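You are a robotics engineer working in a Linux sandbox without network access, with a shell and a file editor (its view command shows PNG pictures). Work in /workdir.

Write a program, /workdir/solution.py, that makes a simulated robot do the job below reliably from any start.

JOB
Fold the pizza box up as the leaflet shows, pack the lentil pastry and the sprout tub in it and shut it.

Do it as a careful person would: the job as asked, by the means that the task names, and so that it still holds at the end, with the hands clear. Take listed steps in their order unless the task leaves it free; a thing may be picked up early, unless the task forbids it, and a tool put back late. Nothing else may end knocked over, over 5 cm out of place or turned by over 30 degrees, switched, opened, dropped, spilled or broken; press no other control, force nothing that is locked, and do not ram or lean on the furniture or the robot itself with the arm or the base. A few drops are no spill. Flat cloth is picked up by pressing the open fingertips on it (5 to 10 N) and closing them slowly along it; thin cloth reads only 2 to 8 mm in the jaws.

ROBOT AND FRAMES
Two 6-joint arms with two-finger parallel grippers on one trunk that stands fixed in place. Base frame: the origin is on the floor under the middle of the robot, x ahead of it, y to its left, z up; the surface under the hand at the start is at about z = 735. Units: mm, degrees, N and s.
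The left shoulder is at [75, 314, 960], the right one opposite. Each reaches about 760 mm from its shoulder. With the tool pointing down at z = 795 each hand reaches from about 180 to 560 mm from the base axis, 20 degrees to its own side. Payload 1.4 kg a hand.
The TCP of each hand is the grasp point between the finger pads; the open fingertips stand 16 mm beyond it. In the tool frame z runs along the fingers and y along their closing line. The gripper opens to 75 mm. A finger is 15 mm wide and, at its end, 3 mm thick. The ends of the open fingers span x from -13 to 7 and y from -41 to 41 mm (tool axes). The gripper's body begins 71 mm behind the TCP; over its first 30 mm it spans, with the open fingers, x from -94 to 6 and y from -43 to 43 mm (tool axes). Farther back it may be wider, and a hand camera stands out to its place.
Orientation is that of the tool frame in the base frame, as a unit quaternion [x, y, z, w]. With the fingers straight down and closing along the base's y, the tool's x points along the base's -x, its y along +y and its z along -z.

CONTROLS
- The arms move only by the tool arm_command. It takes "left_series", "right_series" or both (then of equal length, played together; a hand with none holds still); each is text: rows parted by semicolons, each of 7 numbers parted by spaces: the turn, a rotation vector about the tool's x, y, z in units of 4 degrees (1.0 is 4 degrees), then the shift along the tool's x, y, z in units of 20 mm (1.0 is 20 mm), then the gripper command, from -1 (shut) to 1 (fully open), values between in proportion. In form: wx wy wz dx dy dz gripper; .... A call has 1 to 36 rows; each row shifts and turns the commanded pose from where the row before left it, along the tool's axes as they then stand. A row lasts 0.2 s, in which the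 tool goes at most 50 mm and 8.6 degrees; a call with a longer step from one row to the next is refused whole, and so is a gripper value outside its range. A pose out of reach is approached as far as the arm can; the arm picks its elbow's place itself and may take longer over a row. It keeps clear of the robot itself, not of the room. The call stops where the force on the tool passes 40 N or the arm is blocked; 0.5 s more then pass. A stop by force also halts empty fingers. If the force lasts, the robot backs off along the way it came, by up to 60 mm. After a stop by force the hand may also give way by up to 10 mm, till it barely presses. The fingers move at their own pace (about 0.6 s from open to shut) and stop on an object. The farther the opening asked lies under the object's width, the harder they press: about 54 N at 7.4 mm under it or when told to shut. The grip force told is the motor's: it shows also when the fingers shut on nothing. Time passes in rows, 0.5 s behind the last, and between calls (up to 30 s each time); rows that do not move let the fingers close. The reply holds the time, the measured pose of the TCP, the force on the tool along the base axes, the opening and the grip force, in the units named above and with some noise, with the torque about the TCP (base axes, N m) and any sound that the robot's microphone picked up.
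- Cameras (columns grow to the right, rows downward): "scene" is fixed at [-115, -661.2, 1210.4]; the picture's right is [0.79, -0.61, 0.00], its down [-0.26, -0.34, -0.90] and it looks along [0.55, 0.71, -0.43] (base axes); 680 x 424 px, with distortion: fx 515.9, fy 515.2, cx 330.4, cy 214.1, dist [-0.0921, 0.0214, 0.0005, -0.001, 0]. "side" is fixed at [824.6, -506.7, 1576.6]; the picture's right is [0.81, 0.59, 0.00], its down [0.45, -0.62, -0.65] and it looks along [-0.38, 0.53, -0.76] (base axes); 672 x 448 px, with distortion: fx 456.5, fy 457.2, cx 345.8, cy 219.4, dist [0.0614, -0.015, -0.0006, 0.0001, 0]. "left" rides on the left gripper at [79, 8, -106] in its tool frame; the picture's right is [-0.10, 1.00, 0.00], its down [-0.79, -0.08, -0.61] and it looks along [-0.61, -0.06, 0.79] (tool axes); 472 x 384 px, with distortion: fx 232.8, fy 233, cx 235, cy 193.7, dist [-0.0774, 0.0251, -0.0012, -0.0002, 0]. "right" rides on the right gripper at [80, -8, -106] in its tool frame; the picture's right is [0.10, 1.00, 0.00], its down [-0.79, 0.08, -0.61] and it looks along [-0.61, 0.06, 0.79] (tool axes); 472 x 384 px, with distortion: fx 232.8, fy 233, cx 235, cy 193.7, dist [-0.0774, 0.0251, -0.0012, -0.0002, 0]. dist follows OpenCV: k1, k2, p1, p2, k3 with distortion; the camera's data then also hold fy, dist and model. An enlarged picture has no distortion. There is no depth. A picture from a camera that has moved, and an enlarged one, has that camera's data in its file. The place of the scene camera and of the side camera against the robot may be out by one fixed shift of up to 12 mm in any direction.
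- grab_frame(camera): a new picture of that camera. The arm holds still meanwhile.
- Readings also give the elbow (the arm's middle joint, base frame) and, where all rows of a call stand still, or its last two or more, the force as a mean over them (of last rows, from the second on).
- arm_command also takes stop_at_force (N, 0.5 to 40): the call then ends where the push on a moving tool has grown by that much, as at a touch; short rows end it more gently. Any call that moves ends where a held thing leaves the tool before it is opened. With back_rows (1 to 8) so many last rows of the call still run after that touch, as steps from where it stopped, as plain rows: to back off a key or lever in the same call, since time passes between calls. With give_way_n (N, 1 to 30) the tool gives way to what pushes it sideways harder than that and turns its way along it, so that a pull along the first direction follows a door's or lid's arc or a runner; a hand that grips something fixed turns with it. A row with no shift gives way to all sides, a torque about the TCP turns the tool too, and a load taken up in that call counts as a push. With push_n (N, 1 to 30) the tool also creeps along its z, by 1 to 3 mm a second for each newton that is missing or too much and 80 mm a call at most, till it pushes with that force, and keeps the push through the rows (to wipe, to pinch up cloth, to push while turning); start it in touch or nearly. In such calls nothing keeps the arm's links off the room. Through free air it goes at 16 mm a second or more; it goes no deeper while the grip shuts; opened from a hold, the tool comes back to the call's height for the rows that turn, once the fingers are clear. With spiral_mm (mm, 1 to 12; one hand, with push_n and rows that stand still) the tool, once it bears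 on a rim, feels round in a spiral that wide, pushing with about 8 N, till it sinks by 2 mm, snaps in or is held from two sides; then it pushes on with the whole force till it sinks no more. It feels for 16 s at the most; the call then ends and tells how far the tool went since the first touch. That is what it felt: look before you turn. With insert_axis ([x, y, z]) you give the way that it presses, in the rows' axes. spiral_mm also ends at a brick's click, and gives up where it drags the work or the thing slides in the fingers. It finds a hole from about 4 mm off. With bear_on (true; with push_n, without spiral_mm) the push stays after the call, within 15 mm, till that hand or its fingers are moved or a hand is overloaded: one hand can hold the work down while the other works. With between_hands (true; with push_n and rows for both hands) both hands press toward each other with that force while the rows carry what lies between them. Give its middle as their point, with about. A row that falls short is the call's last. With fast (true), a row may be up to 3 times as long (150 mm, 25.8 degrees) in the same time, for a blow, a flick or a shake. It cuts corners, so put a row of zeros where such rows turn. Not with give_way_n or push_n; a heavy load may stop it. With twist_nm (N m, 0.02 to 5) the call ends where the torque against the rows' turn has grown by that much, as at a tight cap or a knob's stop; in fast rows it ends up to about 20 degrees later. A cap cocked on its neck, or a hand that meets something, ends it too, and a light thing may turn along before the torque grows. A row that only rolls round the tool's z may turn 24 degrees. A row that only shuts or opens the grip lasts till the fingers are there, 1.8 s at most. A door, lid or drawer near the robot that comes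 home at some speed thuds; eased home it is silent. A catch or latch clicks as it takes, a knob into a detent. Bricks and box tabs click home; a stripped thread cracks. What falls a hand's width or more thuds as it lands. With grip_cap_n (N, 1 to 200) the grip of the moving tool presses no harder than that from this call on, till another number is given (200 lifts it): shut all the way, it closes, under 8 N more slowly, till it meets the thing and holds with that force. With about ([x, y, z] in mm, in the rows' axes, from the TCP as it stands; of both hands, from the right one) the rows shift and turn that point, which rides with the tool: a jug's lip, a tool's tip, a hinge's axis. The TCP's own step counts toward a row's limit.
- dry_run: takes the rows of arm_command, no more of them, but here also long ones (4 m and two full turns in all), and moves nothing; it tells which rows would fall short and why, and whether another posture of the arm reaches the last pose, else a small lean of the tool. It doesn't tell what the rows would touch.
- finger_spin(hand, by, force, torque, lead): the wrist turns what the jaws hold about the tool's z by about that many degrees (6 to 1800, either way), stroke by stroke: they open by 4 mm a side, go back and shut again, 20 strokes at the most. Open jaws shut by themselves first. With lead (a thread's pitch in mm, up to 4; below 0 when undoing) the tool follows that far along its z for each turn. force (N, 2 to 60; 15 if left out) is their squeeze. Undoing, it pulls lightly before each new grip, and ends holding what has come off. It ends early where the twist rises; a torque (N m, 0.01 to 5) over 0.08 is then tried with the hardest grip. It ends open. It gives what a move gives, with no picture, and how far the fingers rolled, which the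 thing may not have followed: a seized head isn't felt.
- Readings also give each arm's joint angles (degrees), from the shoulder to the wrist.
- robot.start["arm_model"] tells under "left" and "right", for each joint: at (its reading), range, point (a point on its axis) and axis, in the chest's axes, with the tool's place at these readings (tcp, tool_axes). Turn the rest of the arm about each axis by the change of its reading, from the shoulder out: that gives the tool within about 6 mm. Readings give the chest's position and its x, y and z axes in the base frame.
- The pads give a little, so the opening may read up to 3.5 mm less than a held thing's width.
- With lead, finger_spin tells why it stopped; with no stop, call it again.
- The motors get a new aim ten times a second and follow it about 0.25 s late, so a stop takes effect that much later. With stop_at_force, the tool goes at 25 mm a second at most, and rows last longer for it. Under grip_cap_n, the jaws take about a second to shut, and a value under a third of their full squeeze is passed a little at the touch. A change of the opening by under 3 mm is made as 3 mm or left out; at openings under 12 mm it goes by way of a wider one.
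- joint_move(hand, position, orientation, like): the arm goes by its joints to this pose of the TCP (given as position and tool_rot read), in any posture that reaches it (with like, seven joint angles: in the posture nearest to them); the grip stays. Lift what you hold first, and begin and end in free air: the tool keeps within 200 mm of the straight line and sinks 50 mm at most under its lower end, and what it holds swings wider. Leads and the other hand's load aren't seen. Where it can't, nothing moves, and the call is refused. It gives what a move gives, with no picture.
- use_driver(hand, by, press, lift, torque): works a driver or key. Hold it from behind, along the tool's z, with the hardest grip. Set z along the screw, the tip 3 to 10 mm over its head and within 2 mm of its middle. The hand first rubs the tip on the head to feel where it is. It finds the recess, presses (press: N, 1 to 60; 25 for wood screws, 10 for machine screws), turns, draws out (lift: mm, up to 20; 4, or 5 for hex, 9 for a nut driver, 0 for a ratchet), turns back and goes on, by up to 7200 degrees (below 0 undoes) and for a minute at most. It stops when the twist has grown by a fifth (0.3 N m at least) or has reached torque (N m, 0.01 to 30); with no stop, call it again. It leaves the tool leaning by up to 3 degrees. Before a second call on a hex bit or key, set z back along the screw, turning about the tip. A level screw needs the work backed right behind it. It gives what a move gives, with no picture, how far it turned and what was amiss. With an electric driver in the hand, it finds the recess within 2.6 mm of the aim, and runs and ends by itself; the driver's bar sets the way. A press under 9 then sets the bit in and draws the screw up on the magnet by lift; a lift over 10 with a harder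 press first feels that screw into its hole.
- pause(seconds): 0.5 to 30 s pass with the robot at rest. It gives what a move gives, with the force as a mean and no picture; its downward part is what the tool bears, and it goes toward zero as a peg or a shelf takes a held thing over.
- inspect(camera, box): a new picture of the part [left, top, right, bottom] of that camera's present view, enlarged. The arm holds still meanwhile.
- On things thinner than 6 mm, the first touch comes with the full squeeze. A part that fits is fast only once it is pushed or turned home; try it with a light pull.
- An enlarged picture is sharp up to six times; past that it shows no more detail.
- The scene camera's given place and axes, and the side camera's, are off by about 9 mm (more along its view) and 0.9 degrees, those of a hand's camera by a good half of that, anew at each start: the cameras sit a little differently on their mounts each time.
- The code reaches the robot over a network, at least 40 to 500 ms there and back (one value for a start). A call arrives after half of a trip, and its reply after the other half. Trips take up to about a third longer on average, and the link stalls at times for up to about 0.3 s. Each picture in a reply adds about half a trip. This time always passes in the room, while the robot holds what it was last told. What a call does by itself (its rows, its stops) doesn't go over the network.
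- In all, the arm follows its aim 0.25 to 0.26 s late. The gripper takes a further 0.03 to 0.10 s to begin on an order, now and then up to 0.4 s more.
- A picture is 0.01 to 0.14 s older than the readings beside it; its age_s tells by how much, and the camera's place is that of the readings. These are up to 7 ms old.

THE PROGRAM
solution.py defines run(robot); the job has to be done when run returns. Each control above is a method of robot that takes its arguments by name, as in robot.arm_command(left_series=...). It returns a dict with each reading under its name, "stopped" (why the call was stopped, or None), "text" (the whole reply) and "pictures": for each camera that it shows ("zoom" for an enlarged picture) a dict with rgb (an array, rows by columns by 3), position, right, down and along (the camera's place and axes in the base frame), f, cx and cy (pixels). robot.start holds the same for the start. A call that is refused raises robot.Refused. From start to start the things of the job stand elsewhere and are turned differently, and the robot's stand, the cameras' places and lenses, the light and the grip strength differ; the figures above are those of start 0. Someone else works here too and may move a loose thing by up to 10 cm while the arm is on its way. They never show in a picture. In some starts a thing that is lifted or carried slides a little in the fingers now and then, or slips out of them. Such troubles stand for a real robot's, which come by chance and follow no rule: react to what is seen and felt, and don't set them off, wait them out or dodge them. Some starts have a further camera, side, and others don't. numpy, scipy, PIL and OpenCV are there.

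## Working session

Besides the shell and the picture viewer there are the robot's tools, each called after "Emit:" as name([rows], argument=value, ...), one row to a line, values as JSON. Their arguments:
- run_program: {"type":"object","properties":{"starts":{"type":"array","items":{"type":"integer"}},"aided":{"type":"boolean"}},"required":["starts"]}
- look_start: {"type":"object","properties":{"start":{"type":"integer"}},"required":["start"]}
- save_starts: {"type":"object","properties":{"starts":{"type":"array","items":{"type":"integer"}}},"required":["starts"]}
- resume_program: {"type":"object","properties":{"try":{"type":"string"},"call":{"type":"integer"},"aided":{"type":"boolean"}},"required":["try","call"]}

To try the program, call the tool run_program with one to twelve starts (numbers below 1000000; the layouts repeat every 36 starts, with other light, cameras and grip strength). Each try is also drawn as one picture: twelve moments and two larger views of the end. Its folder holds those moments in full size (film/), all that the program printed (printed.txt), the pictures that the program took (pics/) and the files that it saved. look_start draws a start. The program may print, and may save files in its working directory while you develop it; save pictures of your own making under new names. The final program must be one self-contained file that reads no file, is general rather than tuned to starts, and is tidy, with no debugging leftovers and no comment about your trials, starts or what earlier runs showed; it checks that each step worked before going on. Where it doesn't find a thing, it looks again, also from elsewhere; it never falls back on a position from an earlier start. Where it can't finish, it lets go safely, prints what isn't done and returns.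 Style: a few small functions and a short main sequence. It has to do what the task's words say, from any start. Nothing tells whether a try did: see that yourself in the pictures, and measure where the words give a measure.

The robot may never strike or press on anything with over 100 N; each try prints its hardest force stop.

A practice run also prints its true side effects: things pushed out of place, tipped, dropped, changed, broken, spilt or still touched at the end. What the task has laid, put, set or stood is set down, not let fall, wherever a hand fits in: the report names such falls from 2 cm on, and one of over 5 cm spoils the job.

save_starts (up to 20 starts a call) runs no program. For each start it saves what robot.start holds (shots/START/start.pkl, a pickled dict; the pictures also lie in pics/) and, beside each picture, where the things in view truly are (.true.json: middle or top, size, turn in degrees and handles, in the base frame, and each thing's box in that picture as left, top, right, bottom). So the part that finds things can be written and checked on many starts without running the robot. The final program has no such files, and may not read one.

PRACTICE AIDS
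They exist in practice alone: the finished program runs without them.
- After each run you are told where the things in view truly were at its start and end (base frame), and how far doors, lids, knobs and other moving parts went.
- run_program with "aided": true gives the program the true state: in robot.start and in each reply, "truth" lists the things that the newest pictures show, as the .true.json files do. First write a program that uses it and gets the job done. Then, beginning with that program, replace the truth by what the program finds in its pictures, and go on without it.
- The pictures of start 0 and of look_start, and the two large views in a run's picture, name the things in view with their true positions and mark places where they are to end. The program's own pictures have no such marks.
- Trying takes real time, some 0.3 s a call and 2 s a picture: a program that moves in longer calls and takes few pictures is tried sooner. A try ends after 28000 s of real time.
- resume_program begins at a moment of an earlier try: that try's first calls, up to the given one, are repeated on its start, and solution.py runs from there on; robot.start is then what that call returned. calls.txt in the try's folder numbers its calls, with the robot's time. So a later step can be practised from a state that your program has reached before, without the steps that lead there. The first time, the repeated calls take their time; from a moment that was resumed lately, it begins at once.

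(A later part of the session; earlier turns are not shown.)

```bash
cd /workdir && cat src/h_fold.py src/j_tray.py
```

```text
# ---------------------------------------------------------------- ways to take hold of the card

FINGER = 3.0  # thickness at the tip


class Stance:
    """A hand astride a crease. Places are (out, up) from the crease; at angle 90 the fingers point straight down."""

    def __init__(self, belief, name, hand, facing=1, along=0, lean=0):
        self.belief, self.hand, self.facing, self.along, self.lean = belief, hand, facing, along, lean
        parent, point, way, _ = PANELS[name]
        line = np.cross(Z, way)
        crease = pose(np.column_stack([way, line, Z]), np.array([*point, CARD / 2]) + np.abs(line) * along)
        self.crease = panel_poses(belief.angles())[parent] @ crease

    def frame(self):
        return self.belief.box() @ self.crease

    def tip(self, finger):
        """The fingertip that stands this far outward of the hand's middle, in the tool's frame."""
        return TIP + Y * self.facing * finger

    def pose(self, angle, place, finger=0.0):
        R = turn(Y, 90 - angle) @ turn(X, -self.lean) @ np.column_stack([self.facing * Y, self.facing * X, -Z])
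        return self.frame() @ pose(R, (place[0], 0, place[1]) - R @ self.tip(finger))

    def holding(self, angle, radius):
        """The pose that holds the panel by its faces, the tips this far from the crease."""
        return self.pose(angle, radius * way_of(angle))

    def spanning(self, outer, inner):
        """The pose and the opening that have the two fingertips at these places."""
        opening = np.linalg.norm(outer - inner)
        return self.pose(90 + heading_of(outer - inner), outer, opening / 2), opening


def outer_face(angle, radius, off=0):
    """A place on the outside of a panel that stands at this angle."""
    return radius * way_of(angle) + (CARD / 2 + off) * way_of(angle - 90)


def best_stance(rig, name, hand, poses, alongs=(0,), leans=(0,), enough=8):
    """The stance in which the arm has most room for the poses that it has to take."""
    def merit(stance):
        room = rig.room(hand, poses(stance))
        return min(room, enough) + room / 20 - abs(stance.lean) / 10 - abs(stance.along - np.mean(alongs)) / 50

    return max((Stance(rig.belief, name, hand, *choice) for choice in product((1, -1), alongs, leans)), key=merit)


class Grasp:
    """A hold on a panel's faces: the fingertips at a point of the flat blank, pointing along a heading."""

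    def __init__(self, belief, name, point, heading, facing):
        self.belief, self.name = belief, name
        z = np.array([*way_of(heading), 0])
        self.flat = tip_at(np.column_stack([np.cross(facing * Z, z), facing * Z, z]), (*point, CARD / 2))

    def pose(self, angles, back=0):
        """The hand's pose when the named creases stand at these angles, drawn back along the fingers by `back`."""
        panel = panel_poses({**self.belief.angles(), **angles})[self.name]
        return self.belief.box() @ panel @ self.flat @ pose(p=-Z * back)

    def path(self, first, last, count):
        first, last = ({**self.belief.angles(), **angles} for angles in (first, last))
        return [self.pose({name: first[name] + (last[name] - first[name]) * (i + 1) / count for name in first})
                for i in range(count)]

    def sweep(self, first, top, last):
        """Poses of the whole way: in, through these angles, and out."""
        ends = [self.pose(first, 60), self.pose(first), self.pose(last, 80)]
        return ends + self.path(first, top, 4) + self.path(top, last, 4)


def sprung_back(angle):
    """Where a crease comes to rest after it was bent this far."""
    return 0.62 * (angle - 16)


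def bear_down(rig, hand, pose_for, force):
    """Press with this force; `pose_for` gives the pose to tell for a force. Returns the force to ask for."""
    asked = 0.6 * force
    for _ in range(3):
        rig.move(hand, [pose_for(asked)], step=6)
        asked += np.clip(0.8 * (force - rig.force(hand)[2]), -10, 10)
    return asked


def press(rig, hand, spots, force, lean=12, goal=None):
    """Hold the blank down with the shut fingers on one of these spots, which the arm also reaches at the goal."""
    boxes = [rig.belief.box()] + ([] if goal is None else [goal])

    def standing(spot, yaw, out, aside):
        return tip_at(leaning(hand, yaw, out, aside), (*spot, CARD))

    def cost(choice):
        spot, yaw, out, aside = choice
        room = rig.room(hand, [shifted(box @ standing(*choice), Z * z) for box in boxes for z in (-12, 50)])
        over = max(0, rig.edge + 35 - apply(boxes[-1], (*spot, 0))[0])
        return over + max(0, 8 - room) + np.hypot(out, aside - lean) / 8 + abs(yaw) / 60 + spots.index(spot)

    T = boxes[0] @ standing(*min(product(spots, (0, -45, 45), range(0, 33, 8), (lean, lean + 12)), key=cost))
    rig.park(OTHER[hand])
    rig.travel(hand, [shifted(T, Z * 45), shifted(T, Z * 6)], 0)
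    rig.busy.add(hand)
    bear_down(rig, hand, lambda asked: bearing(hand, T, TIP, -Z * asked), force)


def is_at(rig, place, within):
    return (np.abs(rig.belief["box"] - place) < within).all()


def hold_front(rig, place):
    """Pinch the finished front wall with the left hand, and slide the box to a place."""
    T = Stance(rig.belief, "front", "left").pose(90, (-3.4, 18))
    rig.travel("left", [shifted(T, Z * 50), T], 36)
    rig.busy.add("left")
    rig.move("left", [T, T], 0)
    if not 6 < rig.width("left") < 14:
        raise Trouble("the left hand has not got the front wall")
    if not is_at(rig, place, (8, 8, 3)):
        rig.go("left", [on_table(*place) @ inv(rig.belief.box()) @ rig.tool("left")], step=12)
        rig.belief.shift("box", place, [3, 3, 2])
        survey(rig)


def pinch(rig, hand, T):
    """Shut the fingers on a panel."""
    rig.busy.add(hand)
    rig.move(hand, [T] * 3, 0)
    if rig.width(hand) < 0.8:
        raise Trouble(f"the {hand} hand missed the card")


# ---------------------------------------------------------------- folding the tray
# Each action returns the angles at which it should have left the creases that it worked.

WORK = 372, -55, 0  # where both arms reach all of the box
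EAR_REST = {BACK: 90, FRONT: 76}  # the front ears have to spring against their wall, to be caught under its top


def near_work(rig, inset=20):
    """Where the blank has to lie for a fingertip, this far in from its near crease, to have the table under it."""
    return max(WORK[0], rig.edge + SIDE_X + 32 - inset), *WORK[1:]


def drag(rig, place):
    """Slide the blank under a fingertip of each hand."""
    start, goal, force = rig.belief.box(), on_table(*place), 14
    way = np.linalg.norm(apply(goal - start, [(0, 115, 0), (0, -170, 0)]), axis=1).max()
    end = 1 + 12 / way  # the arms give this much before the blank follows
    press(rig, "left", [(0, 115), (-50, 115), (-50, 170)], force, 0, between(start, goal, end))
    press(rig, "right", [(0, -170), (-50, -170)], force, 0, between(start, goal, end))
    told = {hand: inv(start) @ rig.told(hand) for hand in HANDS}
    tips = {hand: apply(inv(start) @ rig.tool(hand), TIP) for hand in HANDS}
    past = {hand: np.zeros(3) for hand in HANDS}
    for share in [*np.linspace(0, end, int(way / 35) + 2)[1:], end, end]:
        box = between(start, goal, share)
        rig.play({hand: [(shifted(box @ told[hand], past[hand]), 0)] for hand in HANDS}, step=8)
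        for hand in HANDS:
            short = apply(box, tips[hand]) - apply(rig.tool(hand), TIP)
            past[hand] += *(0.6 * short[:2]), (rig.force(hand)[2] - force) / 4
    rig.belief.shift("box", place, [4, 4, 2])


def bring_blank(rig, place):
    for _ in range(5):
        if is_at(rig, place, (14, 18, 4)):
            return
        attempt(rig, drag, (max(place[0], rig.belief["box"][0] - 110), *place[1:]))
        survey(rig)
    raise Trouble("the blank would not slide within reach")


class Foot:
    """The right hand astride a side wall: its inner fingertip pins the base down, the outer one works the wall."""

    def __init__(self, rig, name, inset):
        self.inset, self.force = inset, 25
        self.gain = 0.5 if name == "near" else 0.25  # the arm gives way as the hand tilts, most where it is stretched

        def poses(stance):
            self.stance = stance
            return [self.pose(88, OPEN, 0, 60), self.pose(88, 68), self.squeezing(95 if inset < 28 else 120)[0]]

        self.stance = best_stance(rig, name, "right", poses, alongs=(0, -20, -40), leans=(0, 8, 15, 22), enough=18)
        rig.travel("right", [self.pose(88, OPEN, 0, up) for up in (60, 5)], OPEN)
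        rig.busy.add("right")
        self.force = bear_down(rig, "right", lambda asked: self.pose(88, OPEN, asked), self.force)

    def pose(self, angle, opening, force=None, up=0):
        force = self.force if force is None else force
        T = self.stance.pose(angle, (-self.inset, CARD / 2 + up + FINGER * max(0, way_of(angle - 90)[1])), -opening / 2)
        push = force * np.array([-0.11, 0, -1 - self.gain * way_of(angle - 90)[1]])
        return bearing("right", T, self.stance.tip(-opening / 2), self.stance.frame()[:3, :3] @ push)

    def squeezing(self, wall):
        """The pose and the opening that have the outer fingertip on the face of the wall at this angle."""
        tilt = np.interp(wall, (80, 120), (25, 38))
        opening = (self.inset * way_of(wall)[1] + CARD / 2) / way_of(wall - tilt)[1]
        return self.pose(90 + tilt, opening), opening

    def leaving(self, opening):
        return [(self.pose(90, opening, self.force * share), opening) for share in (1, 0.5, 0)]


def raise_wall(rig, side):
    """Squeeze a side wall toward a fingertip on the base: first its edge, tilting the hand, then its face."""
    name = SIDE[side]
    angle = rig.belief.angle(name)
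    reach = outer_face(angle, WALL)[0]
    inset = min(68 - reach, 57)
    bring_blank(rig, near_work(rig, inset) if side == NEAR else WORK)
    foot = Foot(rig, name, inset)
    span = inset + reach
    if angle < 55:
        rig.move("right", [foot.pose(88, span + 3)] + [foot.pose(88, span)] * 3, span - 10, grip_cap_n=10.5)
        while inset + 12 < rig.width("right") < span - 5.5:
            span = rig.width("right")
            rig.move("right", [foot.pose(90, span - 12)] * 3, span - 15)
        span = rig.width("right")
    if angle < 55 and span > inset + 12:
        tilts = [(85, 0), (85, 0)] * int(angle < 8) + [(92, 0), (99, 1), (106, 2.5), (112, 4.5), (117, 6)]
        rig.move("right", [foot.pose(tilt, span - less) for tilt, less in tilts], span - 20)
        width = rig.width("right")
        if width > span - 17 or inset < 28:
            rig.play({"right": [(foot.pose(110, width + 6), width + 6)] + foot.leaving(min(OPEN, span + 6))})
            return {name: angle + max(4, 13 - angle / 5)}
    top = np.interp(inset, (28, 57), (135, 160))
    track = [foot.squeezing(a) for a in np.linspace(max(angle, 80), top, 9)]
    rig.play({"right": track}, step=8, grip_cap_n=12)
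    rig.robot.pause(seconds=4)
    rig.play({"right": track[-2::-2] + foot.leaving(max(65, inset + 15))})
    return {name: sprung_back(top), **{f"{name} {end} ear": -8 for end in END.values()}}


def roll_ear(rig, hand, side, end):
    """Take an ear from above, by its faces, and turn it well past square."""
    name, top, radius = f"{SIDE[side]} {END[end]} ear", 16 + EAR_REST[end] / 0.62, 42
    angle = rig.belief.angle(name)

    def merit(choice):
        stance, first = choice
        room = rig.room(hand, [stance.holding(a, radius) for a in (first, 60, 105, top)])
        return min(8, room) - abs(abs(stance.lean) - 90) / 20 - (first - angle) / 10

    stances = [Stance(rig.belief, name, hand, facing, side * 115.7, -side * end * lean)
               for facing in (1, -1) for lean in (60, 75, 90, 105)]
    stance, first = max(product(stances, angle + np.arange(0, 31, 10)), key=merit)
    astride, held = stance.pose(first, radius * way_of(angle)), stance.holding(first, radius)
    rig.travel(hand, [shifted(astride, Z * 40), astride], 36)
    rig.play({hand: [(astride, 20), (between(astride, held, 0.5), 8)]})
    pinch(rig, hand, held)
    rig.move(hand, [stance.holding(a, radius) for a in np.linspace(first, top, 16)])
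    rig.robot.pause(seconds=5)
    rig.move(hand, [stance.holding(a, radius) for a in np.linspace(top, sprung_back(top), 8)])
    rig.let_go(hand)
    return {name: EAR_REST[end]}


def fold_ears(rig, end):
    bring_blank(rig, WORK)
    hand, spot = ("left", (0, -220)) if end == FRONT else ("right", (0, 165))
    press(rig, OTHER[hand], [spot], 18)
    expected = {}
    for side in SIDE:
        if rig.belief.angle(f"{SIDE[side]} {END[end]} ear") < EAR_REST[end] - 10:
            expected.update(roll_ear(rig, hand, side, end))
    return expected


def raise_front(rig):
    """Push a fingertip against the front panel's free edge and swing it up."""
    bring_blank(rig, WORK)
    press(rig, "right", [(0, -30)], 27, lean=20)
    stance = best_stance(rig, "front", "left", lambda s: [s.pose(90, (100, 0))])

    def edge(angle, bite):
        bend = 0.6 * min(angle, 12)
        return WALL * way_of(angle) + 6.7 * way_of(angle + bend) + (45.3 - bite) * way_of(angle + 2 * bend)

    def at(place):
        return stance.pose(90, place, -FINGER)

    rig.travel("left", [at((104, 30)), at((104, 6))], 0)
    rig.busy.add("left")
    rig.move("left", [at((104, -4))], step=4)
    rig.move("left", [at((90, -5))] + [at((80, up)) for up in (-5, -3, -2, -1, 0, 1, 2, 3, 4, 6, 8)])
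    rig.lead("left", [(at(edge(a, max(20 - a / 5, 11 + a / 12)) + (0, 1)), 0) for a in [*np.linspace(6, 86, 17), 86]], 6)
    rig.move("left", [at(edge(a, bite)) for a, bite in ((70, 14), (55, 10), (45, 0), (40, -15))], step=12)
    return {"front": 36, "top": 18, "inner": 3}


def crease_top(rig):
    """Take the inner wall by its faces and bend it over the front wall's top."""
    front, top, inner = (rig.belief.angle(name) for name in ("front", "top", "inner"))
    stance = Stance(rig.belief, "front", "left", lean=25)

    def at(front, top, radius=5):
        return stance.pose(front + top, WALL * way_of(front) + radius * way_of(front + top))

    first, bent, last = (front, top + inner), (20, 104), (45, sprung_back(104))
    rig.travel("left", [at(*first, radius) for radius in (75, 40, 5)], 30)
    pinch(rig, "left", at(*first))
    rig.lead("left", [(at(*key), 0) for key in [*np.linspace(first, bent, 15), bent]], 4)
    rig.robot.pause(seconds=4)
    rig.move("left", [at(*key) for key in np.linspace(bent, last, 8)])
    rig.play({"left": [(at(*last), 20), (at(*last), 34), (at(*last, 75), 34)]})
    rig.busy.remove("left")
    return {"front": front, "top": 53, "inner": inner}


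def astride(stance, opening, up):
    """The fingers pointing down on both sides of the front wall, the outer one on its face."""
    return stance.pose(91, (CARD / 2, up), max(opening, 10) / 2), opening


def rolling(stance):
    """The way of a hand that pushes the front wall up with one finger and draws the inner wall down with the other."""
    front0, top0, inner0 = (stance.belief.angle(name) for name in ("front", "top", "inner"))

    def pushing(front, off=0):
        return stance.pose(np.interp(front, (30, 88), (32, 24)), outer_face(front, 29, off), OPEN / 2), OPEN

    def bending(total, off):
        top = min(88, max(top0, total - 8 - inner0))
        ridge = WALL * way_of(89) + 6.7 * way_of(89 + top)
        return stance.spanning(outer_face(89, 29), ridge + outer_face(89 + max(total, top0 + inner0), 33, off))

    down = [astride(stance, *key) for key in ((36, 26), (33, 19), (30, 13), (28, 10))]
    if front0 > 75 and top0 + inner0 > 160:
        return [astride(stance, 36, up) for up in (110, 60)] + down
    under = pushing(front0, 6)[0]
    return ([(shifted(under @ pose(p=-Z * 60), Z * 5), OPEN), (under, OPEN)]
            + [pushing(a) for a in (*np.linspace(front0, 88, 4), 88)]
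            + [bending(*key) for key in ((0, 8), (70, 0), (86, 0), (102, 0), (118, 0))] + down)


def roll_front(rig):
    """Roll the inner wall over the ears, squeeze it home and stroke it down till its tabs click."""
    press(rig, "right", [(0, -30)], 27, lean=20)
    stance = best_stance(rig, "front", "left", lambda s: [T for T, _ in rolling(s)], leans=range(-30, 31, 10))
    track, clicks = rolling(stance), rig.clicks
    rig.travel("left", [track[0][0], track[1][0]], track[0][1])
    rig.busy.add("left")
    rig.lead("left", track[2:], 1)
    for _ in range(4):
        closing = (22, 10), (16, 11), (0, 13), (0, 14), (0, 14), (0, 14)
        rig.play({"left": [astride(stance, *key) for key in closing]}, grip_cap_n=200)
        rig.play({"left": [astride(stance, 0, up) for up in (13, 13, 13, 11, 9, 7, 5, 3, 1, 0, 0)]}, grip_cap_n=4)
        if rig.clicks > clicks:
            for name in rig.belief.loose - {"front"}:
                rig.belief.expect(name, 90, 2)
            return {"front": 90}
    raise Trouble("the tabs did not click")


def seat_tabs(rig):
    """Press the top of the front wall flat, so that the tabs stand deep in their slots."""
    T = rig.belief.box() @ tip_at(leaning("left", -90, 0), (0, END_Y - 4.5, WALL + CARD))
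    rig.travel("left", [shifted(T, Z * 30), shifted(T, Z * 6)], 0)
    rig.busy.add("left")
    bear_down(rig, "left", lambda asked: bearing("left", T, TIP, -Z * asked), 25)
    rig.robot.pause(seconds=2)
    return {"front": 90}
```

```bash
cd /workdir && cat src/k_lid.py src/l_food.py src/m_main.py; cat dev/dlib.py; cat dev/mk.sh dev/log.sh dev/spy.sh dev/go.sh
```

```text
# ---------------------------------------------------------------- the lid

SHUT = {"back": 88, "lid": 92, "flap": 88, "near wing": 90, "far wing": 90}


def flap_grasp(rig, first, top, last, before=lambda grasp: []):
    def merit(choice):
        room = rig.room("right", before(choice[0]) + choice[0].sweep(first, top, last))
        return min(room, 8) + room / 30 - abs(choice[1]) / 10

    return max(((Grasp(rig.belief, "flap", (0, -330), 90 + slant, facing), slant)
                for slant in range(-30, 31, 15) for facing in (1, -1)), key=merit)[0]


def bend(rig, grasp, first, top, last, hold):
    """With the right hand on a panel, take the creases through these angles, hold at the top and let go."""
    rig.move("right", grasp.path(first, top, 18))
    rig.robot.pause(seconds=hold)
    rig.move("right", grasp.path(top, last, 9))
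    rig.play({"right": [(grasp.pose(last), 20), (grasp.pose(last), 28), (grasp.pose(last, 80), 28)]})
    rig.busy.remove("right")


def raise_lid(rig):
    """Tip the box up on its front edge so that the right hand gets at the flap, and stand the back wall up."""
    hold_front(rig, WORK)
    lifted, level = {"back": -4, "lid": -2, "flap": 12}, {"back": 22, "lid": 5, "flap": 5}
    top, last = {"back": 90, "lid": 14, "flap": 8}, {"back": 42, "lid": 8, "flap": 0}
    holder, box = rig.told("left"), rig.belief.box()

    def tipped(T, angle):
        return box @ about((0, END_Y + CARD / 2, 0), turn(X, -angle)) @ inv(box) @ T

    def approach(grasp):
        return [tipped(grasp.pose(lifted, back), 14) for back in (45, 0)]

    grasp = flap_grasp(rig, level, top, last, approach)
    rig.go("left", [tipped(holder, angle) for angle in (5, 10, 14)])
    try:
        rig.travel("right", approach(grasp), 70)
        pinch(rig, "right", rig.told("right"))
    except Trouble:
        rig.let_go("right")
        rig.move("left", [tipped(holder, angle) for angle in (10, 5, 0)])
        raise
    angles, path = np.linspace(12, 0, 7), grasp.path(lifted, level, 7)
    rig.play({"left": [(tipped(holder, angle), 0) for angle in angles],
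              "right": [(tipped(T, angle), 0) for T, angle in zip(path, angles)]})
    bend(rig, grasp, level, top, last, 4)
    rig.belief.shift("flap", -4, 2)
    return {"back": 35, "lid": 1}


def fold_wing(rig, side):
    """Turn the box so that the right hand can follow this wing all the way, and roll the wing well past square."""
    hold_front(rig, {NEAR: (445, 10, -13), FAR: (400, 10, -28)}[side])
    name, angles = SIDE[side] + " wing", rig.belief.angles()
    top = {name: 162, "back": {NEAR: 60, FAR: 85}[side] - angles["lid"]}
    last = {name: sprung_back(162), "back": 45}

    def plan(slant, ahead):
        grasp = Grasp(rig.belief, name, (side * 112, -276), 90 + side * slant, side)
        first = {name: angles[name] + ahead, "back": angles["back"] - 9 * way_of(ahead)[1]}
        return min(rig.room("right", grasp.sweep(first, top, last)), 10) - ahead / 15 - slant / 5, grasp, first

    _, grasp, first = max((plan(*choice) for choice in product((10, 15, 20), range(0, 61, 15))), key=lambda p: p[0])
    rig.travel("right", [grasp.pose(first, 60), grasp.pose(first)], 50)
    pinch(rig, "right", grasp.pose(first))
    bend(rig, grasp, first, top, last, 5)
    return {name: 91, "back": angles["back"]}


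def fold_flap(rig):
    hold_front(rig, WORK)
    top, last = {"flap": 115, "back": 22, "lid": 10}, {"flap": sprung_back(115), "back": 29, "lid": 10}
    grasp = flap_grasp(rig, {}, top, last)
    rig.travel("right", [grasp.pose({}, 60), grasp.pose({})], 50)
    pinch(rig, "right", grasp.pose({}))
    bend(rig, grasp, {}, top, last, 1)
    return {"flap": 62, "back": rig.belief.angle("back")}


def behind(stance, out, up):
    return stance.pose(50, (out, up), -FINGER)


def push_lid_over(rig):
    """Push the lid over with the right fingertips while the left ones keep the box from sliding."""
    back0, lid0 = rig.belief.angle("back"), rig.belief.angle("lid")
    keys = [(0, 0, 155, 42), (50, 10, 150, 45), (70, 12, 140, 50), (90, 14, 110, 55), (90, 28, 80, 55),
            (90, 42, 60, 55), (90, 54, 55, 55), (90, 62, 55, 55), (90, 62, 55, 55)]
    keys = [(max(back, back0), max(lid, lid0), *more) for back, lid, *more in keys]
    keys = [key for key in keys[:-4] if key[1] < 35] + keys[-4:]

    def touching(stance, back, lid, radius, angle, off=0):
        return stance.pose(angle, WALL * way_of(back) + outer_face(back + lid, radius, off), -FINGER)

    def approach(stance):
        return [touching(stance, back0, lid0, *keys[0][2:], 14) @ pose(p=-Z * back) for back in (50, 0)]

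    def poses(stance):
        return approach(stance) + [touching(stance, *key) for key in keys] + [behind(stance, 2, 25)]

    stance = best_stance(rig, "back", "right", poses, (-20, 0, 20), range(-30, 31, 10))
    stop = behind(Stance(rig.belief, "front", "left"), 2, 14)
    rig.travel("left", [stop @ pose(p=-Z * 30), stop], 0)
    rig.busy.add("left")
    rig.travel("right", approach(stance), 0)
    rig.busy.add("right")
    rig.lead("right", [(touching(stance, *key), 0) for key in keys], 2)
    rig.move("left", [stop @ pose(p=-Z * 40)])
    rig.busy.remove("left")
    survey(rig, {"back": 90, "lid": 59})
    return stance


def lid_slope(rig):
    return 180 - rig.belief.angle("back") - rig.belief.angle("lid")


def shut(rig):
    """Lower the lid under one left finger, push the flap in behind the front wall with the other, and press home."""
    if lid_slope(rig) > 30:
        back = push_lid_over(rig)
    else:
        back = best_stance(rig, "back", "right", lambda s: [behind(s, 2, 25)], (-20, 0, 20), range(-30, 31, 10))
        rig.travel("right", [behind(back, 40, 75)], 0)
        rig.busy.add("right")
    front, highest = Stance(rig.belief, "front", "left"), max(lid_slope(rig), 11)

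    def on_lid(slope, ahead, depth=-CARD / 2):
        return (-2 * END_Y, WALL) + (LID + ahead) * way_of(slope) + depth * way_of(slope - 90)

    def jaws(slope, ahead, depth, inner):
        return front.spanning(on_lid(min(slope, highest), ahead, depth), on_lid(min(slope, highest), inner))

    lowering = [front.pose(85, on_lid(slope, -25), -33) for slope in np.linspace(highest + 8, min(17, highest), 4)]
    rig.travel("left", lowering[:1], 66)
    rig.busy.add("left")
    rig.move("left", lowering[1:], step=10)
    rig.move("right", [shifted(rig.told("right"), Z * 15), behind(back, 25, 75), behind(back, 22, 30)], step=15)
    rig.lead("right", [(behind(back, out, 30), 0) for out in (8, 2.5, 1.5)], 1)
    tucking = [(17, 25, 20, -25), (17, 14, 25, -25), (17, 5, 27, -30), (17, -4, 27, -38), (17, -12, 27, -45),
               (17, -14, 27, -47), (14, -14, 27, -47), (11, -12, 26, -47), (9, -8, 21, -47), (7, -5, 16, -46),
               (5, -1, 10, -45), (3, 6, 0, -43), (0, 10, -12, -43), (-1, 10, -12, -43)]
    rig.lead("left", [jaws(*key) for key in tucking], 1)
    rig.robot.pause(seconds=5)
    rig.move("right", [behind(back, 30, 40)])
    return SHUT


# ---------------------------------------------------------------- the food

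Food = namedtuple("Food", "name length width height squeeze tint")
PASTRY = Food("lentil pastry", 116, 44, 29, 4, (0.1, 0.4))
TUB = Food("sprout tub", 56, 56, 34, 8, (0.3, 0.5))


def stencil(food, yaw, bands):
    """Weights that add up the first of these bands round the food's outline and take off the others."""
    along, across = np.tensordot(turn(Z, -yaw)[:2, :2], np.mgrid[-80:81:2, -80:81:2], 1)
    out = np.hypot(np.maximum(np.abs(along) - (food.length - food.width) / 2, 0), across) - food.width / 2
    masks = [(out > low) & (out <= high) for low, high in bands]
    return masks[0] / masks[0].sum() - np.mean([mask / mask.sum() for mask in masks[1:]], 0)


def spot_food(rig, food):
    """How clearly, from 0 to 1, the left hand's camera shows the tub's green rim or the orange pastry, and where."""
    red, green, blue = from_above(rig, food.height * (1 if food is TUB else 0.55))
    orange = np.log(red / blue)
    if food is TUB:
        hue, yaws, bands = np.log(green / np.maximum(red, blue)), [0], ((-5, 0), (3, 12), (-30, -9))
    else:
        hue, yaws, bands = orange, np.arange(-90, 90, 3), ((-30, 0), (2, 16))
    wood = np.median(hue[orange >= np.nanmean(orange)])
    tint = np.nan_to_num(np.interp(hue - wood, food.tint, (0, 1)))
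    scores = np.array([cv2.filter2D(tint, -1, stencil(food, yaw, bands)) for yaw in yaws])
    k, i, j = np.unravel_index(scores.argmax(), scores.shape)
    return scores.max(), np.array([*MAP[i, j, :2], yaws[k]])


def find_food(rig, food):
    """Look for a food from where the left hand is, and then all over the table. Returns its (x, y, yaw)."""
    best = spot_food(rig, food)
    for y, x in product((200, 370, 0), (400, 550, 280)):
        if best[0] < 0.58:
            look_at(rig, x, y)
            best = max(best, spot_food(rig, food), key=lambda found: found[0])
    if best[0] < 0.3:
        raise Trouble(f"the {food.name} is not to be seen")
    return best[1]


def food_grips(rig, food, place, goal):
    """The left hand's poses on a food that lies at these two (x, y, yaw), leaning alike."""
    def gripping(lean, x, y, yaw):
        if food is TUB:
            yaw = heading_of((x, y) - arm_base("left")[1][:2])
        both = [pose(turn(Z, yaw + flip) @ leaning("left", 0, lean), (x, y, TABLE + 22)) for flip in (0, 180)]
        return max(((rig.room("left", [T, shifted(T, Z * 65)]), T) for T in both), key=lambda pair: pair[0])

    def merit(lean):
        return min(8, gripping(lean, *place)[0], gripping(lean, *goal)[0]) - lean / 10

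    lean = max(range(0, 36, 5), key=merit)
    return gripping(lean, *place)[1], gripping(lean, *goal)[1]


def move_food(rig, food, place, goal, floor, lift):
    """Carry a food from where it lies to the goal, `floor` above the table, and set it down."""
    rig.travel("left", [shifted(food_grips(rig, food, place, goal)[0], Z * 70)], OPEN)
    score, nearer = spot_food(rig, food)
    if score < 0.4 or np.hypot(*(nearer - place)[:2]) > 25:
        raise Trouble(f"the {food.name} is not where it was")
    T, U = food_grips(rig, food, nearer, goal)
    U = shifted(U, Z * (floor + 1))
    rig.go("left", [shifted(T, Z * 55)], food.width + 22)
    rig.go("left", [T], step=10)
    rig.busy.add("left")
    rig.move("left", [T] * 9, 0, grip_cap_n=food.squeeze)
    width = rig.width("left")
    if abs(width - food.width) > 12:
        raise Trouble(f"the fingers did not get the {food.name}")
    try:
        for path, step in (([shifted(T, Z * lift)], 10), ([shifted(U, Z * lift)], 15), ([U], 6)):
            rig.go("left", path, step=step)
            if rig.width("left") < width - 12:
                raise Trouble(f"the {food.name} slipped out of the fingers")
    except Trouble:
        here = rig.tool("left")
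        if rig.width("left") > width - 12:
            rig.move("left", [shifted(here, Z * (U - here)[2, 3])], step=5, stop_at_force=8)
        raise
    rig.let_go("left")


def clear_way(rig):
    """Move food that lies where the blank has to go farther to the left."""
    start = rig.belief.corners()
    limit = max(start[:, 1].max(), apply(on_table(*near_work(rig)) @ inv(rig.belief.box()), start)[:, 1].max()) + 20
    for food in sorted((PASTRY, TUB), key=lambda food: -find_food(rig, food)[1]):
        for _ in range(4):
            x, y, yaw = find_food(rig, food)
            if y - food.length / 2 > limit:
                break
            attempt(rig, move_food, food, (x, y, yaw), (min(x, 540), limit + 25 + food.length / 2, 90), 0, 42)
        else:
            raise Trouble(f"the {food.name} is still in the way")


def spine(rig, food, place):
    """Points along the middle of a food that lies at (x, y, yaw), in the box frame."""
    half = (food.length - food.width) / 2
    points = place[:2] + np.linspace(-half, half, 9)[:, None] * way_of(place[2])
    return apply(inv(rig.belief.box()), np.pad(points, ((0, 0), (0, 1))))[:, :2]


def in_tray(rig, food, place):
    return (np.abs(spine(rig, food, place)) + food.width / 2 < (SIDE_X + 6, END_Y + 6)).all()


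def free_spot(rig, food):
    """Where in the tray a food goes: the pastry along the near wall, the tub well clear of it."""
    if food is PASTRY:
        return -36, -2
    pastry = spine(rig, PASTRY, find_food(rig, PASTRY))
    return max(product((34, 0, -34), (15, 34, -15, -34)),
               key=lambda spot: min(64, np.linalg.norm(pastry - spot, axis=1).min()))


def pack(rig, food):
    for _ in range(5):
        survey(rig)
        place = find_food(rig, food)
        if in_tray(rig, food, place):
            return
        goal = *apply(rig.belief.box(), (*free_spot(rig, food), 0))[:2], rig.belief["box"][2] + 90
        attempt(rig, move_food, food, place, goal, CARD, 62)
    raise Trouble(f"the {food.name} is not in the box")


# ---------------------------------------------------------------- the job

def attempt(rig, action, *details):
    """Do an action and take the hands off, also where it goes wrong. Returns the creases it worked, or None."""
    try:
        return action(rig, *details) or {}
    except (Trouble, rig.robot.Refused) as trouble:
        print(f"{action.__name__}: {trouble}")
        rig.aim = {hand: tool_pose(rig.now, hand) for hand in HANDS}
    finally:
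        for hand in HANDS:
            rig.let_go(hand)


def work(rig, wanted, action, *details):
    """Do an action and see what came of it; where it went wrong, any crease may have moved."""
    survey(rig, attempt(rig, action, *details) or {**rig.belief.loose_angles(), **wanted})


def short_of(rig, wanted):
    return max(angle - rig.belief.angle(name) for name, angle in wanted.items())


def until(rig, wanted, tries, action, *details):
    """Repeat an action till the creases stand at least at the wanted angles."""
    for _ in range(tries):
        if short_of(rig, wanted) <= 0:
            return
        work(rig, wanted, action, *details)
    if short_of(rig, wanted) > 9:
        raise Trouble(f"the {', '.join(wanted)} would not stay folded")


def get_ready(rig):
    find_box(rig)
    calibrate(rig)
    rig.edge = table_edge(rig)
    clear_way(rig)
    bring_blank(rig, near_work(rig))
    calibrate(rig)


def fold_sides(rig):
    for side, name in SIDE.items():
        until(rig, {name: 80}, 20, raise_wall, side)


def fold_all_ears(rig):
    for end in (BACK, FRONT):
        until(rig, {f"{name} {END[end]} ear": EAR_REST[end] - 10 for name in SIDE.values()}, 3, fold_ears, end)


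def fold_front(rig):
    until(rig, {"front": 28}, 5, raise_front)
    until(rig, {"top": 42}, 3, crease_top)
    for _ in range(4):
        work(rig, {"front": 70, "top": 65, "inner": 60}, roll_front)
        if rig.clicks and rig.belief.angle("front") > 80:
            work(rig, {"front": 90}, seat_tabs)
            if rig.belief.angle("front") > 84:
                while rig.belief.loose:
                    rig.belief.expect(rig.belief.loose.pop(), 90, 1)
                return
        survey(rig, rig.belief.loose_angles())
    raise Trouble("the tabs would not click home")


def fold_lid(rig):
    until(rig, {"back": 20}, 4, raise_lid)
    for side, name in SIDE.items():
        until(rig, {name + " wing": 86}, 3, fold_wing, side)
    until(rig, {"flap": 48}, 3, fold_flap)


def pack_food(rig):
    for food in (PASTRY, TUB):
        pack(rig, food)


def shut_box(rig):
    for _ in range(4):
        if lid_slope(rig) > 4:
            until(rig, {"flap": 48}, 3, fold_flap)
            work(rig, SHUT, shut)
    if lid_slope(rig) > 4 or short_of(rig, {name + " wing": 45 for name in SIDE.values()}) > 0:
        raise Trouble("the lid would not stay shut with its wings inside")


STEPS = [("bring the blank within reach", get_ready), ("fold the side walls up", fold_sides),
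         ("fold the ears in", fold_all_ears), ("fold the front wall up and over", fold_front),
         ("fold the lid, its wings and its flap", fold_lid), ("pack the food", pack_food), ("shut the box", shut_box)]


def run(robot):
    rig = Rig(robot)
    for done, (_, step) in enumerate(STEPS):
        if all(attempt(rig, step) is None for _ in range(2)):
            print("Stopped. Not done: " + "; ".join(text for text, _ in STEPS[done:]) + ".")
            return
    print("The box is folded, packed and shut.")

# ---- development helpers
import pickle, builtins, time, base64, zlib
np.set_printoptions(precision=1,suppress=True,linewidth=200)
_LOG=open('log.txt','w')
def print(*a,**k): builtins.print(*a,**k,file=_LOG,flush=True)
NAMES={'pizza box right side':'near','pizza box left side':'far','pizza box right front ear':'near front ear','pizza box left front ear':'far front ear','pizza box right back ear':'near back ear','pizza box left back ear':'far back ear','pizza box front wall':'front','pizza box wall top':'top','pizza box inner wall':'inner','pizza box back wall':'back','pizza box lid':'lid','pizza box lid flap':'flap','pizza box right lid wing':'near wing','pizza box left lid wing':'far wing'}
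SHORT={k:''.join(w[0] for w in k.split()).upper() if ' ' in k else k for k in NAMES.values()}
CALL0=0; FIRST=0; LASTSTEP=9; AID=True
class Spy:
    def __init__(s,robot):
        s.r=robot; s.start=robot.start; s.Refused=robot.Refused; s.n=0; s.npic=0; s.f=open('spy.txt','w'); s.data=open('data.pkl','wb'); s.T={}; s.take(robot.start); s.last={}; s.tag=''
    def take(s,r): s.T.update({t['name']:t for t in r.get('truth') or []})
    def truth(s):
        b=s.T.get('pizza box')
        return b and np.array([b['centre'][0],b['centre'][1],(b['yaw']%360)-180]),{NAMES[k]:t['now'] for k,t in s.T.items() if k in NAMES}
    def __getattr__(s,name):
        def f(**kw):
            s.n+=1; r=getattr(s.r,name)(**kw); s.take(r); s.npic+=name in ('grab_frame','inspect')
            keep=[l for l in r['text'].split('\n') if l and not l.startswith(('chest','left_','right_','t:','left joints','right joints','stops so far'))]
            builtins.print(s.n+CALL0,s.tag,name,{k:(v.count(';')+1 if k.endswith('series') else v) for k,v in kw.items()},r.get('t'),[(h[0],r[h+'_position'],r[h+'_force'],r[h+'_opening']) for h in HANDS if h+'_series' in kw],keep if name not in ('grab_frame','inspect') else '',file=s.f,flush=True)
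            if name in ('arm_command','pause') and keep: print('  #',s.n+CALL0,' | '.join(keep).replace('the force on the tool passed its limit at','F').replace(' (the readings are from after the stop)','')[:130])
            return r
        return f
def fmt(v): return '['+','.join('%.0f'%x for x in v)+']'
def changes(rig):
    s=rig.robot; box,A=s.truth(); out=[]
    if box is None: return ''
    if np.abs(box-s.last.get('box',0)).max()>=2.5: out.append(fmt(box)); s.last['box']=box
    for k in CREASES:
        if k in A and abs(A[k]-s.last.get(k,0))>=2.5: out.append('%s:%.0f'%(SHORT[k],A[k])); s.last[k]=A[k]
    return ' '.join(out)
def record(rig,kind,views,**more):
    pickle.dump(dict(kind=kind,tag=rig.robot.tag,call=rig.robot.n+CALL0,x=rig.belief.x.copy(),P=rig.belief.P.copy(),loose=set(rig.belief.loose),views=[(v.name,v.npic,v.tools,v.parked) for v in views],truth=rig.robot.truth(),things={k:t for k,t in rig.robot.T.items() if not k.startswith('pizza')},**more),rig.robot.data); rig.robot.data.flush()
def _picture(self,camera,box=None,parked=False,_old=Rig.picture):
    v=_old(self,camera,box,parked); v.npic=self.robot.npic; v.tools={h:tool_pose(self.now,h) for h in HANDS}; self.robot.view=v; return v
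Rig.picture=_picture
def _attempt(rig,action,*d,_old=attempt):
    rig.robot.tag=action.__name__+''.join(' %s'%(x.name[-6:] if isinstance(x,Food) else x) for x in d[:1] if action is not drag); tag=rig.robot.tag; r=_old(rig,action,*d); rig.robot.tag=tag; return r
attempt=_attempt
def _refit(belief,views,expected,_old=refit):
    rig=RIG; record(rig,'survey',views,expected=expected); t0=time.process_time(); q=_old(belief,views,expected); box,A=rig.robot.truth(); t0=time.process_time()-t0
    if box is None: print(rig.robot.tag,'q%.0f'%(q*100),fmt(belief['box']),*['%s:%.0f'%(SHORT[k],belief.angle(k)) for k in expected]); return q
    e=belief['box']-box-rig.__dict__.get('off',0)
    bad=['%s=%.0f'%(SHORT[k],belief.angle(k)) for k,a in A.items() if abs(belief.angle(k)-a)>(5 if k not in('top','inner','flap') and 'ear' not in k else 12)]
    print(rig.robot.tag.replace('raise_','r').replace('fold_',''),changes(rig),*(['q%.0f'%(q*100)] if q<.7 else []),*(['e'+fmt(e)] if np.abs(e*(1,1,2)).max()>4 else []),*bad,*(['%.0fs'%t0] if t0>12 else [])); return q
refit=_refit
def _align(belief,view,radius,_old=align):
    record(RIG,'align',[view],radius=radius); q=_old(belief,view,radius); RIG.robot.qs.append(q); return q
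align=_align
def _calibrate(rig,_old=calibrate):
    rig.robot.qs=[]
    try: _old(rig)
    finally:
        box=rig.robot.truth()[0]; rig.off=0*rig.belief['box'] if box is None else rig.belief['box']-box
        print('cal %.0f'%(100*min(rig.robot.qs or [0])),'off',fmt(rig.off),changes(rig))
_calibrate.__name__='calibrate'; calibrate=_calibrate
def _spot(rig,food,_old=spot_food):
    q,p=_old(rig,food); record(rig,'food',[rig.robot.view],food=food.name,found=p); t=rig.robot.T.get(food.name)
    if q>.4 and t:
        e=p-[*t['centre'][:2],t['yaw']]-rig.off*(1,1,0); e[2]=0 if food is TUB else (e[2]+90)%180-90
        if np.abs(e).max()>15 or q<.58: print(food.name[-6:],'q%.0f'%(q*100),'e'+fmt(e))
    return q,p
spot_food=_spot
def _edge(rig,_old=table_edge):
    e=_old(rig); record(rig,'edge',[rig.robot.view]); print('edge',e); return e
table_edge=_edge
def save(rig,name):
    lens={c:dict(position=v.pose[:3,3],right=v.pose[:3,0],down=v.pose[:3,1],along=v.pose[:3,2],f=v.focal[0],fy=v.focal[1],cx=v.centre[0],cy=v.centre[1],dist=v.dist,size=v.size) for c,v in rig.lenses.items()}
    extra={k:v for k,v in rig.__dict__.items() if k not in ('robot','now','belief','lenses')}
    pickle.dump((rig.belief.x,rig.belief.P,extra,lens,rig.robot.T,rig.robot.last,rig.belief.loose),open(name+'.pkl','wb')); open('saved.txt','a').write(f'SAVED {name} call {rig.robot.n+CALL0}\n')
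def begin(robot):
    global RIG
    spy=Spy(robot)
    if 'STATE' in globals():
        lens=pickle.loads(zlib.decompress(base64.b64decode(STATE)))[3]
        spy.start={**spy.start,'pictures':{c:{**d,'rgb':np.zeros((d['size'][1],d['size'][0],3),np.uint8)} for c,d in lens.items()}}
    RIG=rig=Rig(spy)
    if 'STATE' in globals():
        rig.belief.x,rig.belief.P,extra,lens,rig.robot.T,rig.robot.last,rig.belief.loose=pickle.loads(zlib.decompress(base64.b64decode(STATE))); rig.__dict__.update(extra)
    if globals().get('MOCK'): mocked(rig)
    return rig
def mocked(rig):
    G=globals(); mf={}
    def fb(rig): rig.belief.expect('box',rig.robot.truth()[0],1)
    def rf(belief,views,expected):
        belief.loose.update(expected)
        for k,v in expected.items(): belief.expect(k,v,1)
        return 1
    def sf(rig,food): t=rig.robot.T[food.name]; return 1,np.array(mf.get(food.name,(*t['centre'][:2],t['yaw'])))
    def move_food(rig,food,place,goal,*a,_old=G['move_food']): _old(rig,food,place,goal,*a); mf[food.name]=goal
    G.update(table_edge=lambda rig:(look_at(rig,370,250),min(314,rig.robot.truth()[0][0]-195))[1],find_box=fb,refit=rf,align=lambda *a:1,find_mount=lambda *a:1,spot_food=sf,move_food=move_food)
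def run(robot):
    rig=begin(robot); t0=time.time()
    try:
        for k,(_,step) in enumerate(STEPS):
            if FIRST<=k<=LASTSTEP:
                if all(attempt(rig,step) is None for _ in range(2)): print('STOPPED'); return
                save(rig,'s%d'%(k+1))
        print('DONE',rig.robot.n,'calls','t',rig.now['t'],'real %.0f'%(time.time()-t0))
    except Exception as e:
        if globals().get('MOCK'): raise
        import traceback; print('FAILED',repr(e),[f.name for f in traceback.extract_tb(e.__traceback__)][1:])
#!/bin/bash
cd /workdir; cat src/[a-y]_*.py dev/dlib.py "$@" > solution.py; python3 -m py_compile solution.py
#!/bin/bash
cd /workdir; for d in $(ls -d runs/* | tail -${1:-1}); do echo "== $d"; sed "s/'//g; s/; the commanded pose.*//; s/out of reach, approached as far as the arm can/OOR/" $d/log.txt | tr -s ' ' | sed 's/\[ /[/g' | cut -c1-${2:-160} | grep -v '^- *$' | tr '\n' '|' | sed 's/ *|/ | /g'; echo; done
#!/bin/bash
# spy.sh RUN FROM TO
awk -v a=$2 -v b=$3 '$1>=a && $1<=b' /workdir/runs/$1*/spy.txt | sed "s/arm_command//; s/_series//g; s/'//g; s/\[\]$//; s/, /,/g; s/: /:/g; s/the force on the tool passed its limit at/F/" | grep -v inspect | cut -c1-${4:-130}
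#!/bin/bash
# go.sh START files... : build and check in the mock
cd /workdir; n=$1; shift; dev/mk.sh "$@" && python3 dev/mock.py $n 2>&1 | tail -4
```

```bash
cd /workdir && ls runs/077_start127 runs/077_start127/film | head -40; dev/spy.sh 077_start140 198 212 200; echo; dev/spy.sh 077_start451 320 333 200; echo; dev/spy.sh 077_start579 36 56 200; echo; dev/spy.sh 077_start579 128 142 200
```

```text
runs/077_start127:
calls.txt
data.pkl
film
film.png
log.txt
pics
printed.txt
s1.pkl
s2.pkl
s3.pkl
s4.pkl
s5.pkl
s6.pkl
s7.pkl
saved.txt
solution.py
spy.txt

runs/077_start127/film:
00_0s.png
01_42s.png
02_82s.png
03_144s.png
04_226s.png
05_331s.png
06_518s.png
07_678s.png
08_840s.png
09_1037s.png
10_1217s.png
11_1482s.png
198 raise_wall -1  {right:25} 363.9 [(r,[309.4,-86.5,816.2],[-2.2,-1.7,1.8],74.8)] 
199 raise_wall -1  {right:1} 365.1 [(r,[308.7,-89.2,811.9],[0.5,0.7,0.8],74.8)] 
200 raise_wall -1  {right:6} 367.2 [(r,[310.7,-88.9,755.5],[-1.3,-0.4,1.1],74.8)] 
201 raise_wall -1  {right:1} 368.4 [(r,[308.1,-89.9,755.9],[0.1,0.4,-1.3],74.8)] 
202 raise_wall -1  {right:3} 369.9 [(r,[305.4,-93.3,751.0],[-0.8,-0.7,11.5],74.6)] 
203 raise_wall -1  {right:2} 371.3 [(r,[304.7,-93.7,750.3],[1.5,0.6,19.0],74.6)] 
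204 raise_wall -1  {right:1} 372.5 [(r,[304.3,-94.6,749.6],[-2.4,0.1,25.2],74.6)] 
205 raise_wall -1  {right:20,grip_cap_n:12} 378.6 [(r,[330.0,-94.2,773.9],[0.6,0.7,2.0],24.7)] [stopped in row 20 (right hand):the held thing left the tool; the commanded pose is now the measured one]
206 raise_wall -1 pause {seconds:4} 383.5 [] 
207 raise_wall -1  {right:11} 386.6 [(r,[310.0,-95.8,770.5],[-1.8,-1.5,5.4],67.2)] [stopped in row 9 (right hand):F 47 N (the readings are from after the stop); the commanded pose is now the measured 
208 raise_wall -1  {right:6,grip_cap_n:200} 388.8 [(r,[324.7,-103.8,823.5],[-0.3,0.7,-1.8],67.3)] 
209 raise_wall -1  {right:2} 390.1 [(r,[324.7,-102.5,877.1],[-0.5,-0.4,-2.0],67.3)] 
210 raise_wall -1  {right:20} 395.1 [(r,[366.2,-316.2,984.6],[1.5,-1.6,-1.3],75.0)] 
211 raise_wall -1  {right:1} 396.3 [(r,[363.2,-314.2,987.9],[2.1,-2.7,0.4],75.0)] 

320 raise_wall -1  {right:25} 569.4 [(r,[302.0,-106.9,822.4],[0.9,0.9,1.2],74.6)] 
321 raise_wall -1  {right:1} 570.6 [(r,[301.9,-109.1,815.9],[0.5,0.5,1.3],74.6)] 
322 raise_wall -1  {right:6} 572.8 [(r,[301.9,-108.8,758.6],[0.0,0.2,2.0],74.6)] 
323 raise_wall -1  {right:1} 574.0 [(r,[301.6,-109.1,760.5],[0.8,0.2,-2.3],74.6)] 
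324 raise_wall -1  {right:3} 575.6 [(r,[298.9,-107.6,754.5],[-3.4,-1.2,10.8],74.4)] 
325 raise_wall -1  {right:1} 576.8 [(r,[298.7,-108.0,753.4],[-2.7,2.2,20.9],74.4)] 
326 raise_wall -1  {right:1} 577.9 [(r,[298.6,-108.3,753.1],[-3.0,3.8,24.2],74.2)] 
327 raise_wall -1  {right:19,grip_cap_n:12} 584.0 [(r,[320.7,-116.7,773.0],[0.6,-1.0,3.0],24.6)] [stopped in row 19 (right hand):the held thing left the tool; the commanded pose is now the measured on
328 raise_wall -1 pause {seconds:4} 589.0 [] 
329 raise_wall -1  {right:12} 592.2 [(r,[303.2,-119.5,766.1],[-1.1,-0.8,5.4],66.4)] [stopped in row 10 (right hand):F 49 N (the readings are from after the stop); the commanded pose is now the measure
330 raise_wall -1  {right:6,grip_cap_n:200} 594.4 [(r,[318.2,-114.1,819.7],[1.2,1.2,-1.8],66.5)] 
331 raise_wall -1  {right:2} 595.7 [(r,[317.0,-115.9,872.8],[-0.1,0.1,-2.0],66.5)] 
332 raise_wall -1  {right:22} 601.0 [(r,[362.9,-316.8,974.8],[1.5,-0.8,-0.4],74.6)] 
333 raise_wall -1  {right:1} 602.1 [(r,[360.1,-316.6,981.3],[1.8,-1.4,0.2],74.6)] 

36 get_ready grab_frame {camera:left} None [] 
37 get_ready grab_frame {camera:left} None [] 
38 get_ready grab_frame {camera:left} None [] 
39 get_ready grab_frame {camera:left} None [] 
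40 move_food pastry  {left:1} 47.7 [(l,[347.3,249.5,1001.6],[2.5,-1.2,-0.1],75.1)] 
41 move_food pastry  {left:12} 50.8 [(l,[318.5,250.8,830.4],[0.2,-0.8,2.1],75.1)] 
42 move_food pastry grab_frame {camera:left} None [] 
43 move_food pastry  {left:1} 52.8 [(l,[316.2,244.2,815.6],[-1.4,0.4,0.8],65.9)] 
44 move_food pastry  {left:6} 54.7 [(l,[318.3,244.2,759.4],[-0.8,0.2,1.9],65.9)] 
45 move_food pastry  {left:9,grip_cap_n:4} 58.8 [(l,[318.1,243.9,759.1],[0.2,0.9,1.0],35.6)] 
46 move_food pastry  {left:5} 61.1 [(l,[316.8,245.1,802.6],[-3.2,0.4,1.0],30.8)] 
47 move_food pastry  {left:22} 61.9 [(l,[317.1,244.6,802.8],[1.8,-0.2,-0.7],18.9)] [stopped in row 1 (left hand):the held thing left the tool; the commanded pose is now the measured one]
48 move_food pastry  {left:22} 67.0 [(l,[322.6,276.7,802.7],[2.5,-1.2,-2.0],0.0)] 
49 move_food pastry  {left:6,grip_cap_n:200} 68.9 [(l,[321.7,276.1,861.7],[0.5,1.7,-2.7],0.0)] 
50 move_food pastry grab_frame {camera:left} None [] 
51 move_food pastry  {left:1} 70.5 [(l,[321.8,276.5,862.7],[-2.9,0.6,-0.8],0.0)] 
52 move_food pastry  {left:25} 76.2 [(l,[323.5,251.4,830.5],[0.1,0.2,1.6],74.8)] 
53 move_food pastry grab_frame {camera:left} None [] 
54 move_food pastry  {left:1} 78.3 [(l,[317.6,244.6,815.9],[-0.5,-0.6,1.6],65.9)] 
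55 move_food pastry  {left:6} 80.1 [(l,[318.2,244.4,759.8],[-0.9,0.2,2.8],65.9)] 
56 move_food pastry  {left:9,grip_cap_n:4} 84.2 [(l,[317.8,244.2,759.5],[1.0,0.1,-0.7],35.9)] 

128 raise_wall -1  {right:26} 195.1 [(r,[360.0,-318.9,981.1],[-0.2,1.4,-1.2],74.5)] 
132 raise_wall -1  {right:1} 197.2 [(r,[360.0,-318.9,981.1],[-1.2,0.0,-0.6],74.5)] 
133 raise_wall -1  {right:29} 203.7 [(r,[269.1,-72.6,817.3],[0.0,0.9,1.8],74.5)] 
134 raise_wall -1  {right:6} 205.6 [(r,[269.7,-74.5,760.7],[0.2,-0.4,2.4],74.5)] 
135 raise_wall -1  {right:3} 206.9 [(r,[267.7,-74.0,754.5],[-3.8,-1.5,16.7],74.2)] 
136 raise_wall -1  {right:1} 207.7 [(r,[267.6,-73.9,754.0],[-3.7,-1.0,21.0],74.2)] 
137 raise_wall -1  {right:1} 208.6 [(r,[267.4,-74.1,754.1],[-1.8,2.3,21.2],74.2)] 
138 raise_wall -1  {right:4,grip_cap_n:10.5} 210.0 [(r,[273.4,-75.3,755.9],[0.0,0.0,2.9],61.8)] [stopped in row 4 (right hand):F 40 N (the readings are from after the stop); the commanded pose is now 
139 raise_wall -1  {right:6,grip_cap_n:200} 211.9 [(r,[272.1,-75.6,814.4],[0.6,-0.3,-2.4],74.8)] 
140 raise_wall -1  {right:2} 213.0 [(r,[272.6,-76.2,863.4],[-0.3,0.0,-2.1],74.8)] 
141 raise_wall -1  {right:28} 219.2 [(r,[359.4,-318.6,978.2],[-0.4,-1.0,0.3],74.8)] 
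142 raise_wall -1  {right:1} 220.1 [(r,[360.3,-319.2,982.3],[-4.5,2.5,-2.0],74.8)] 
```

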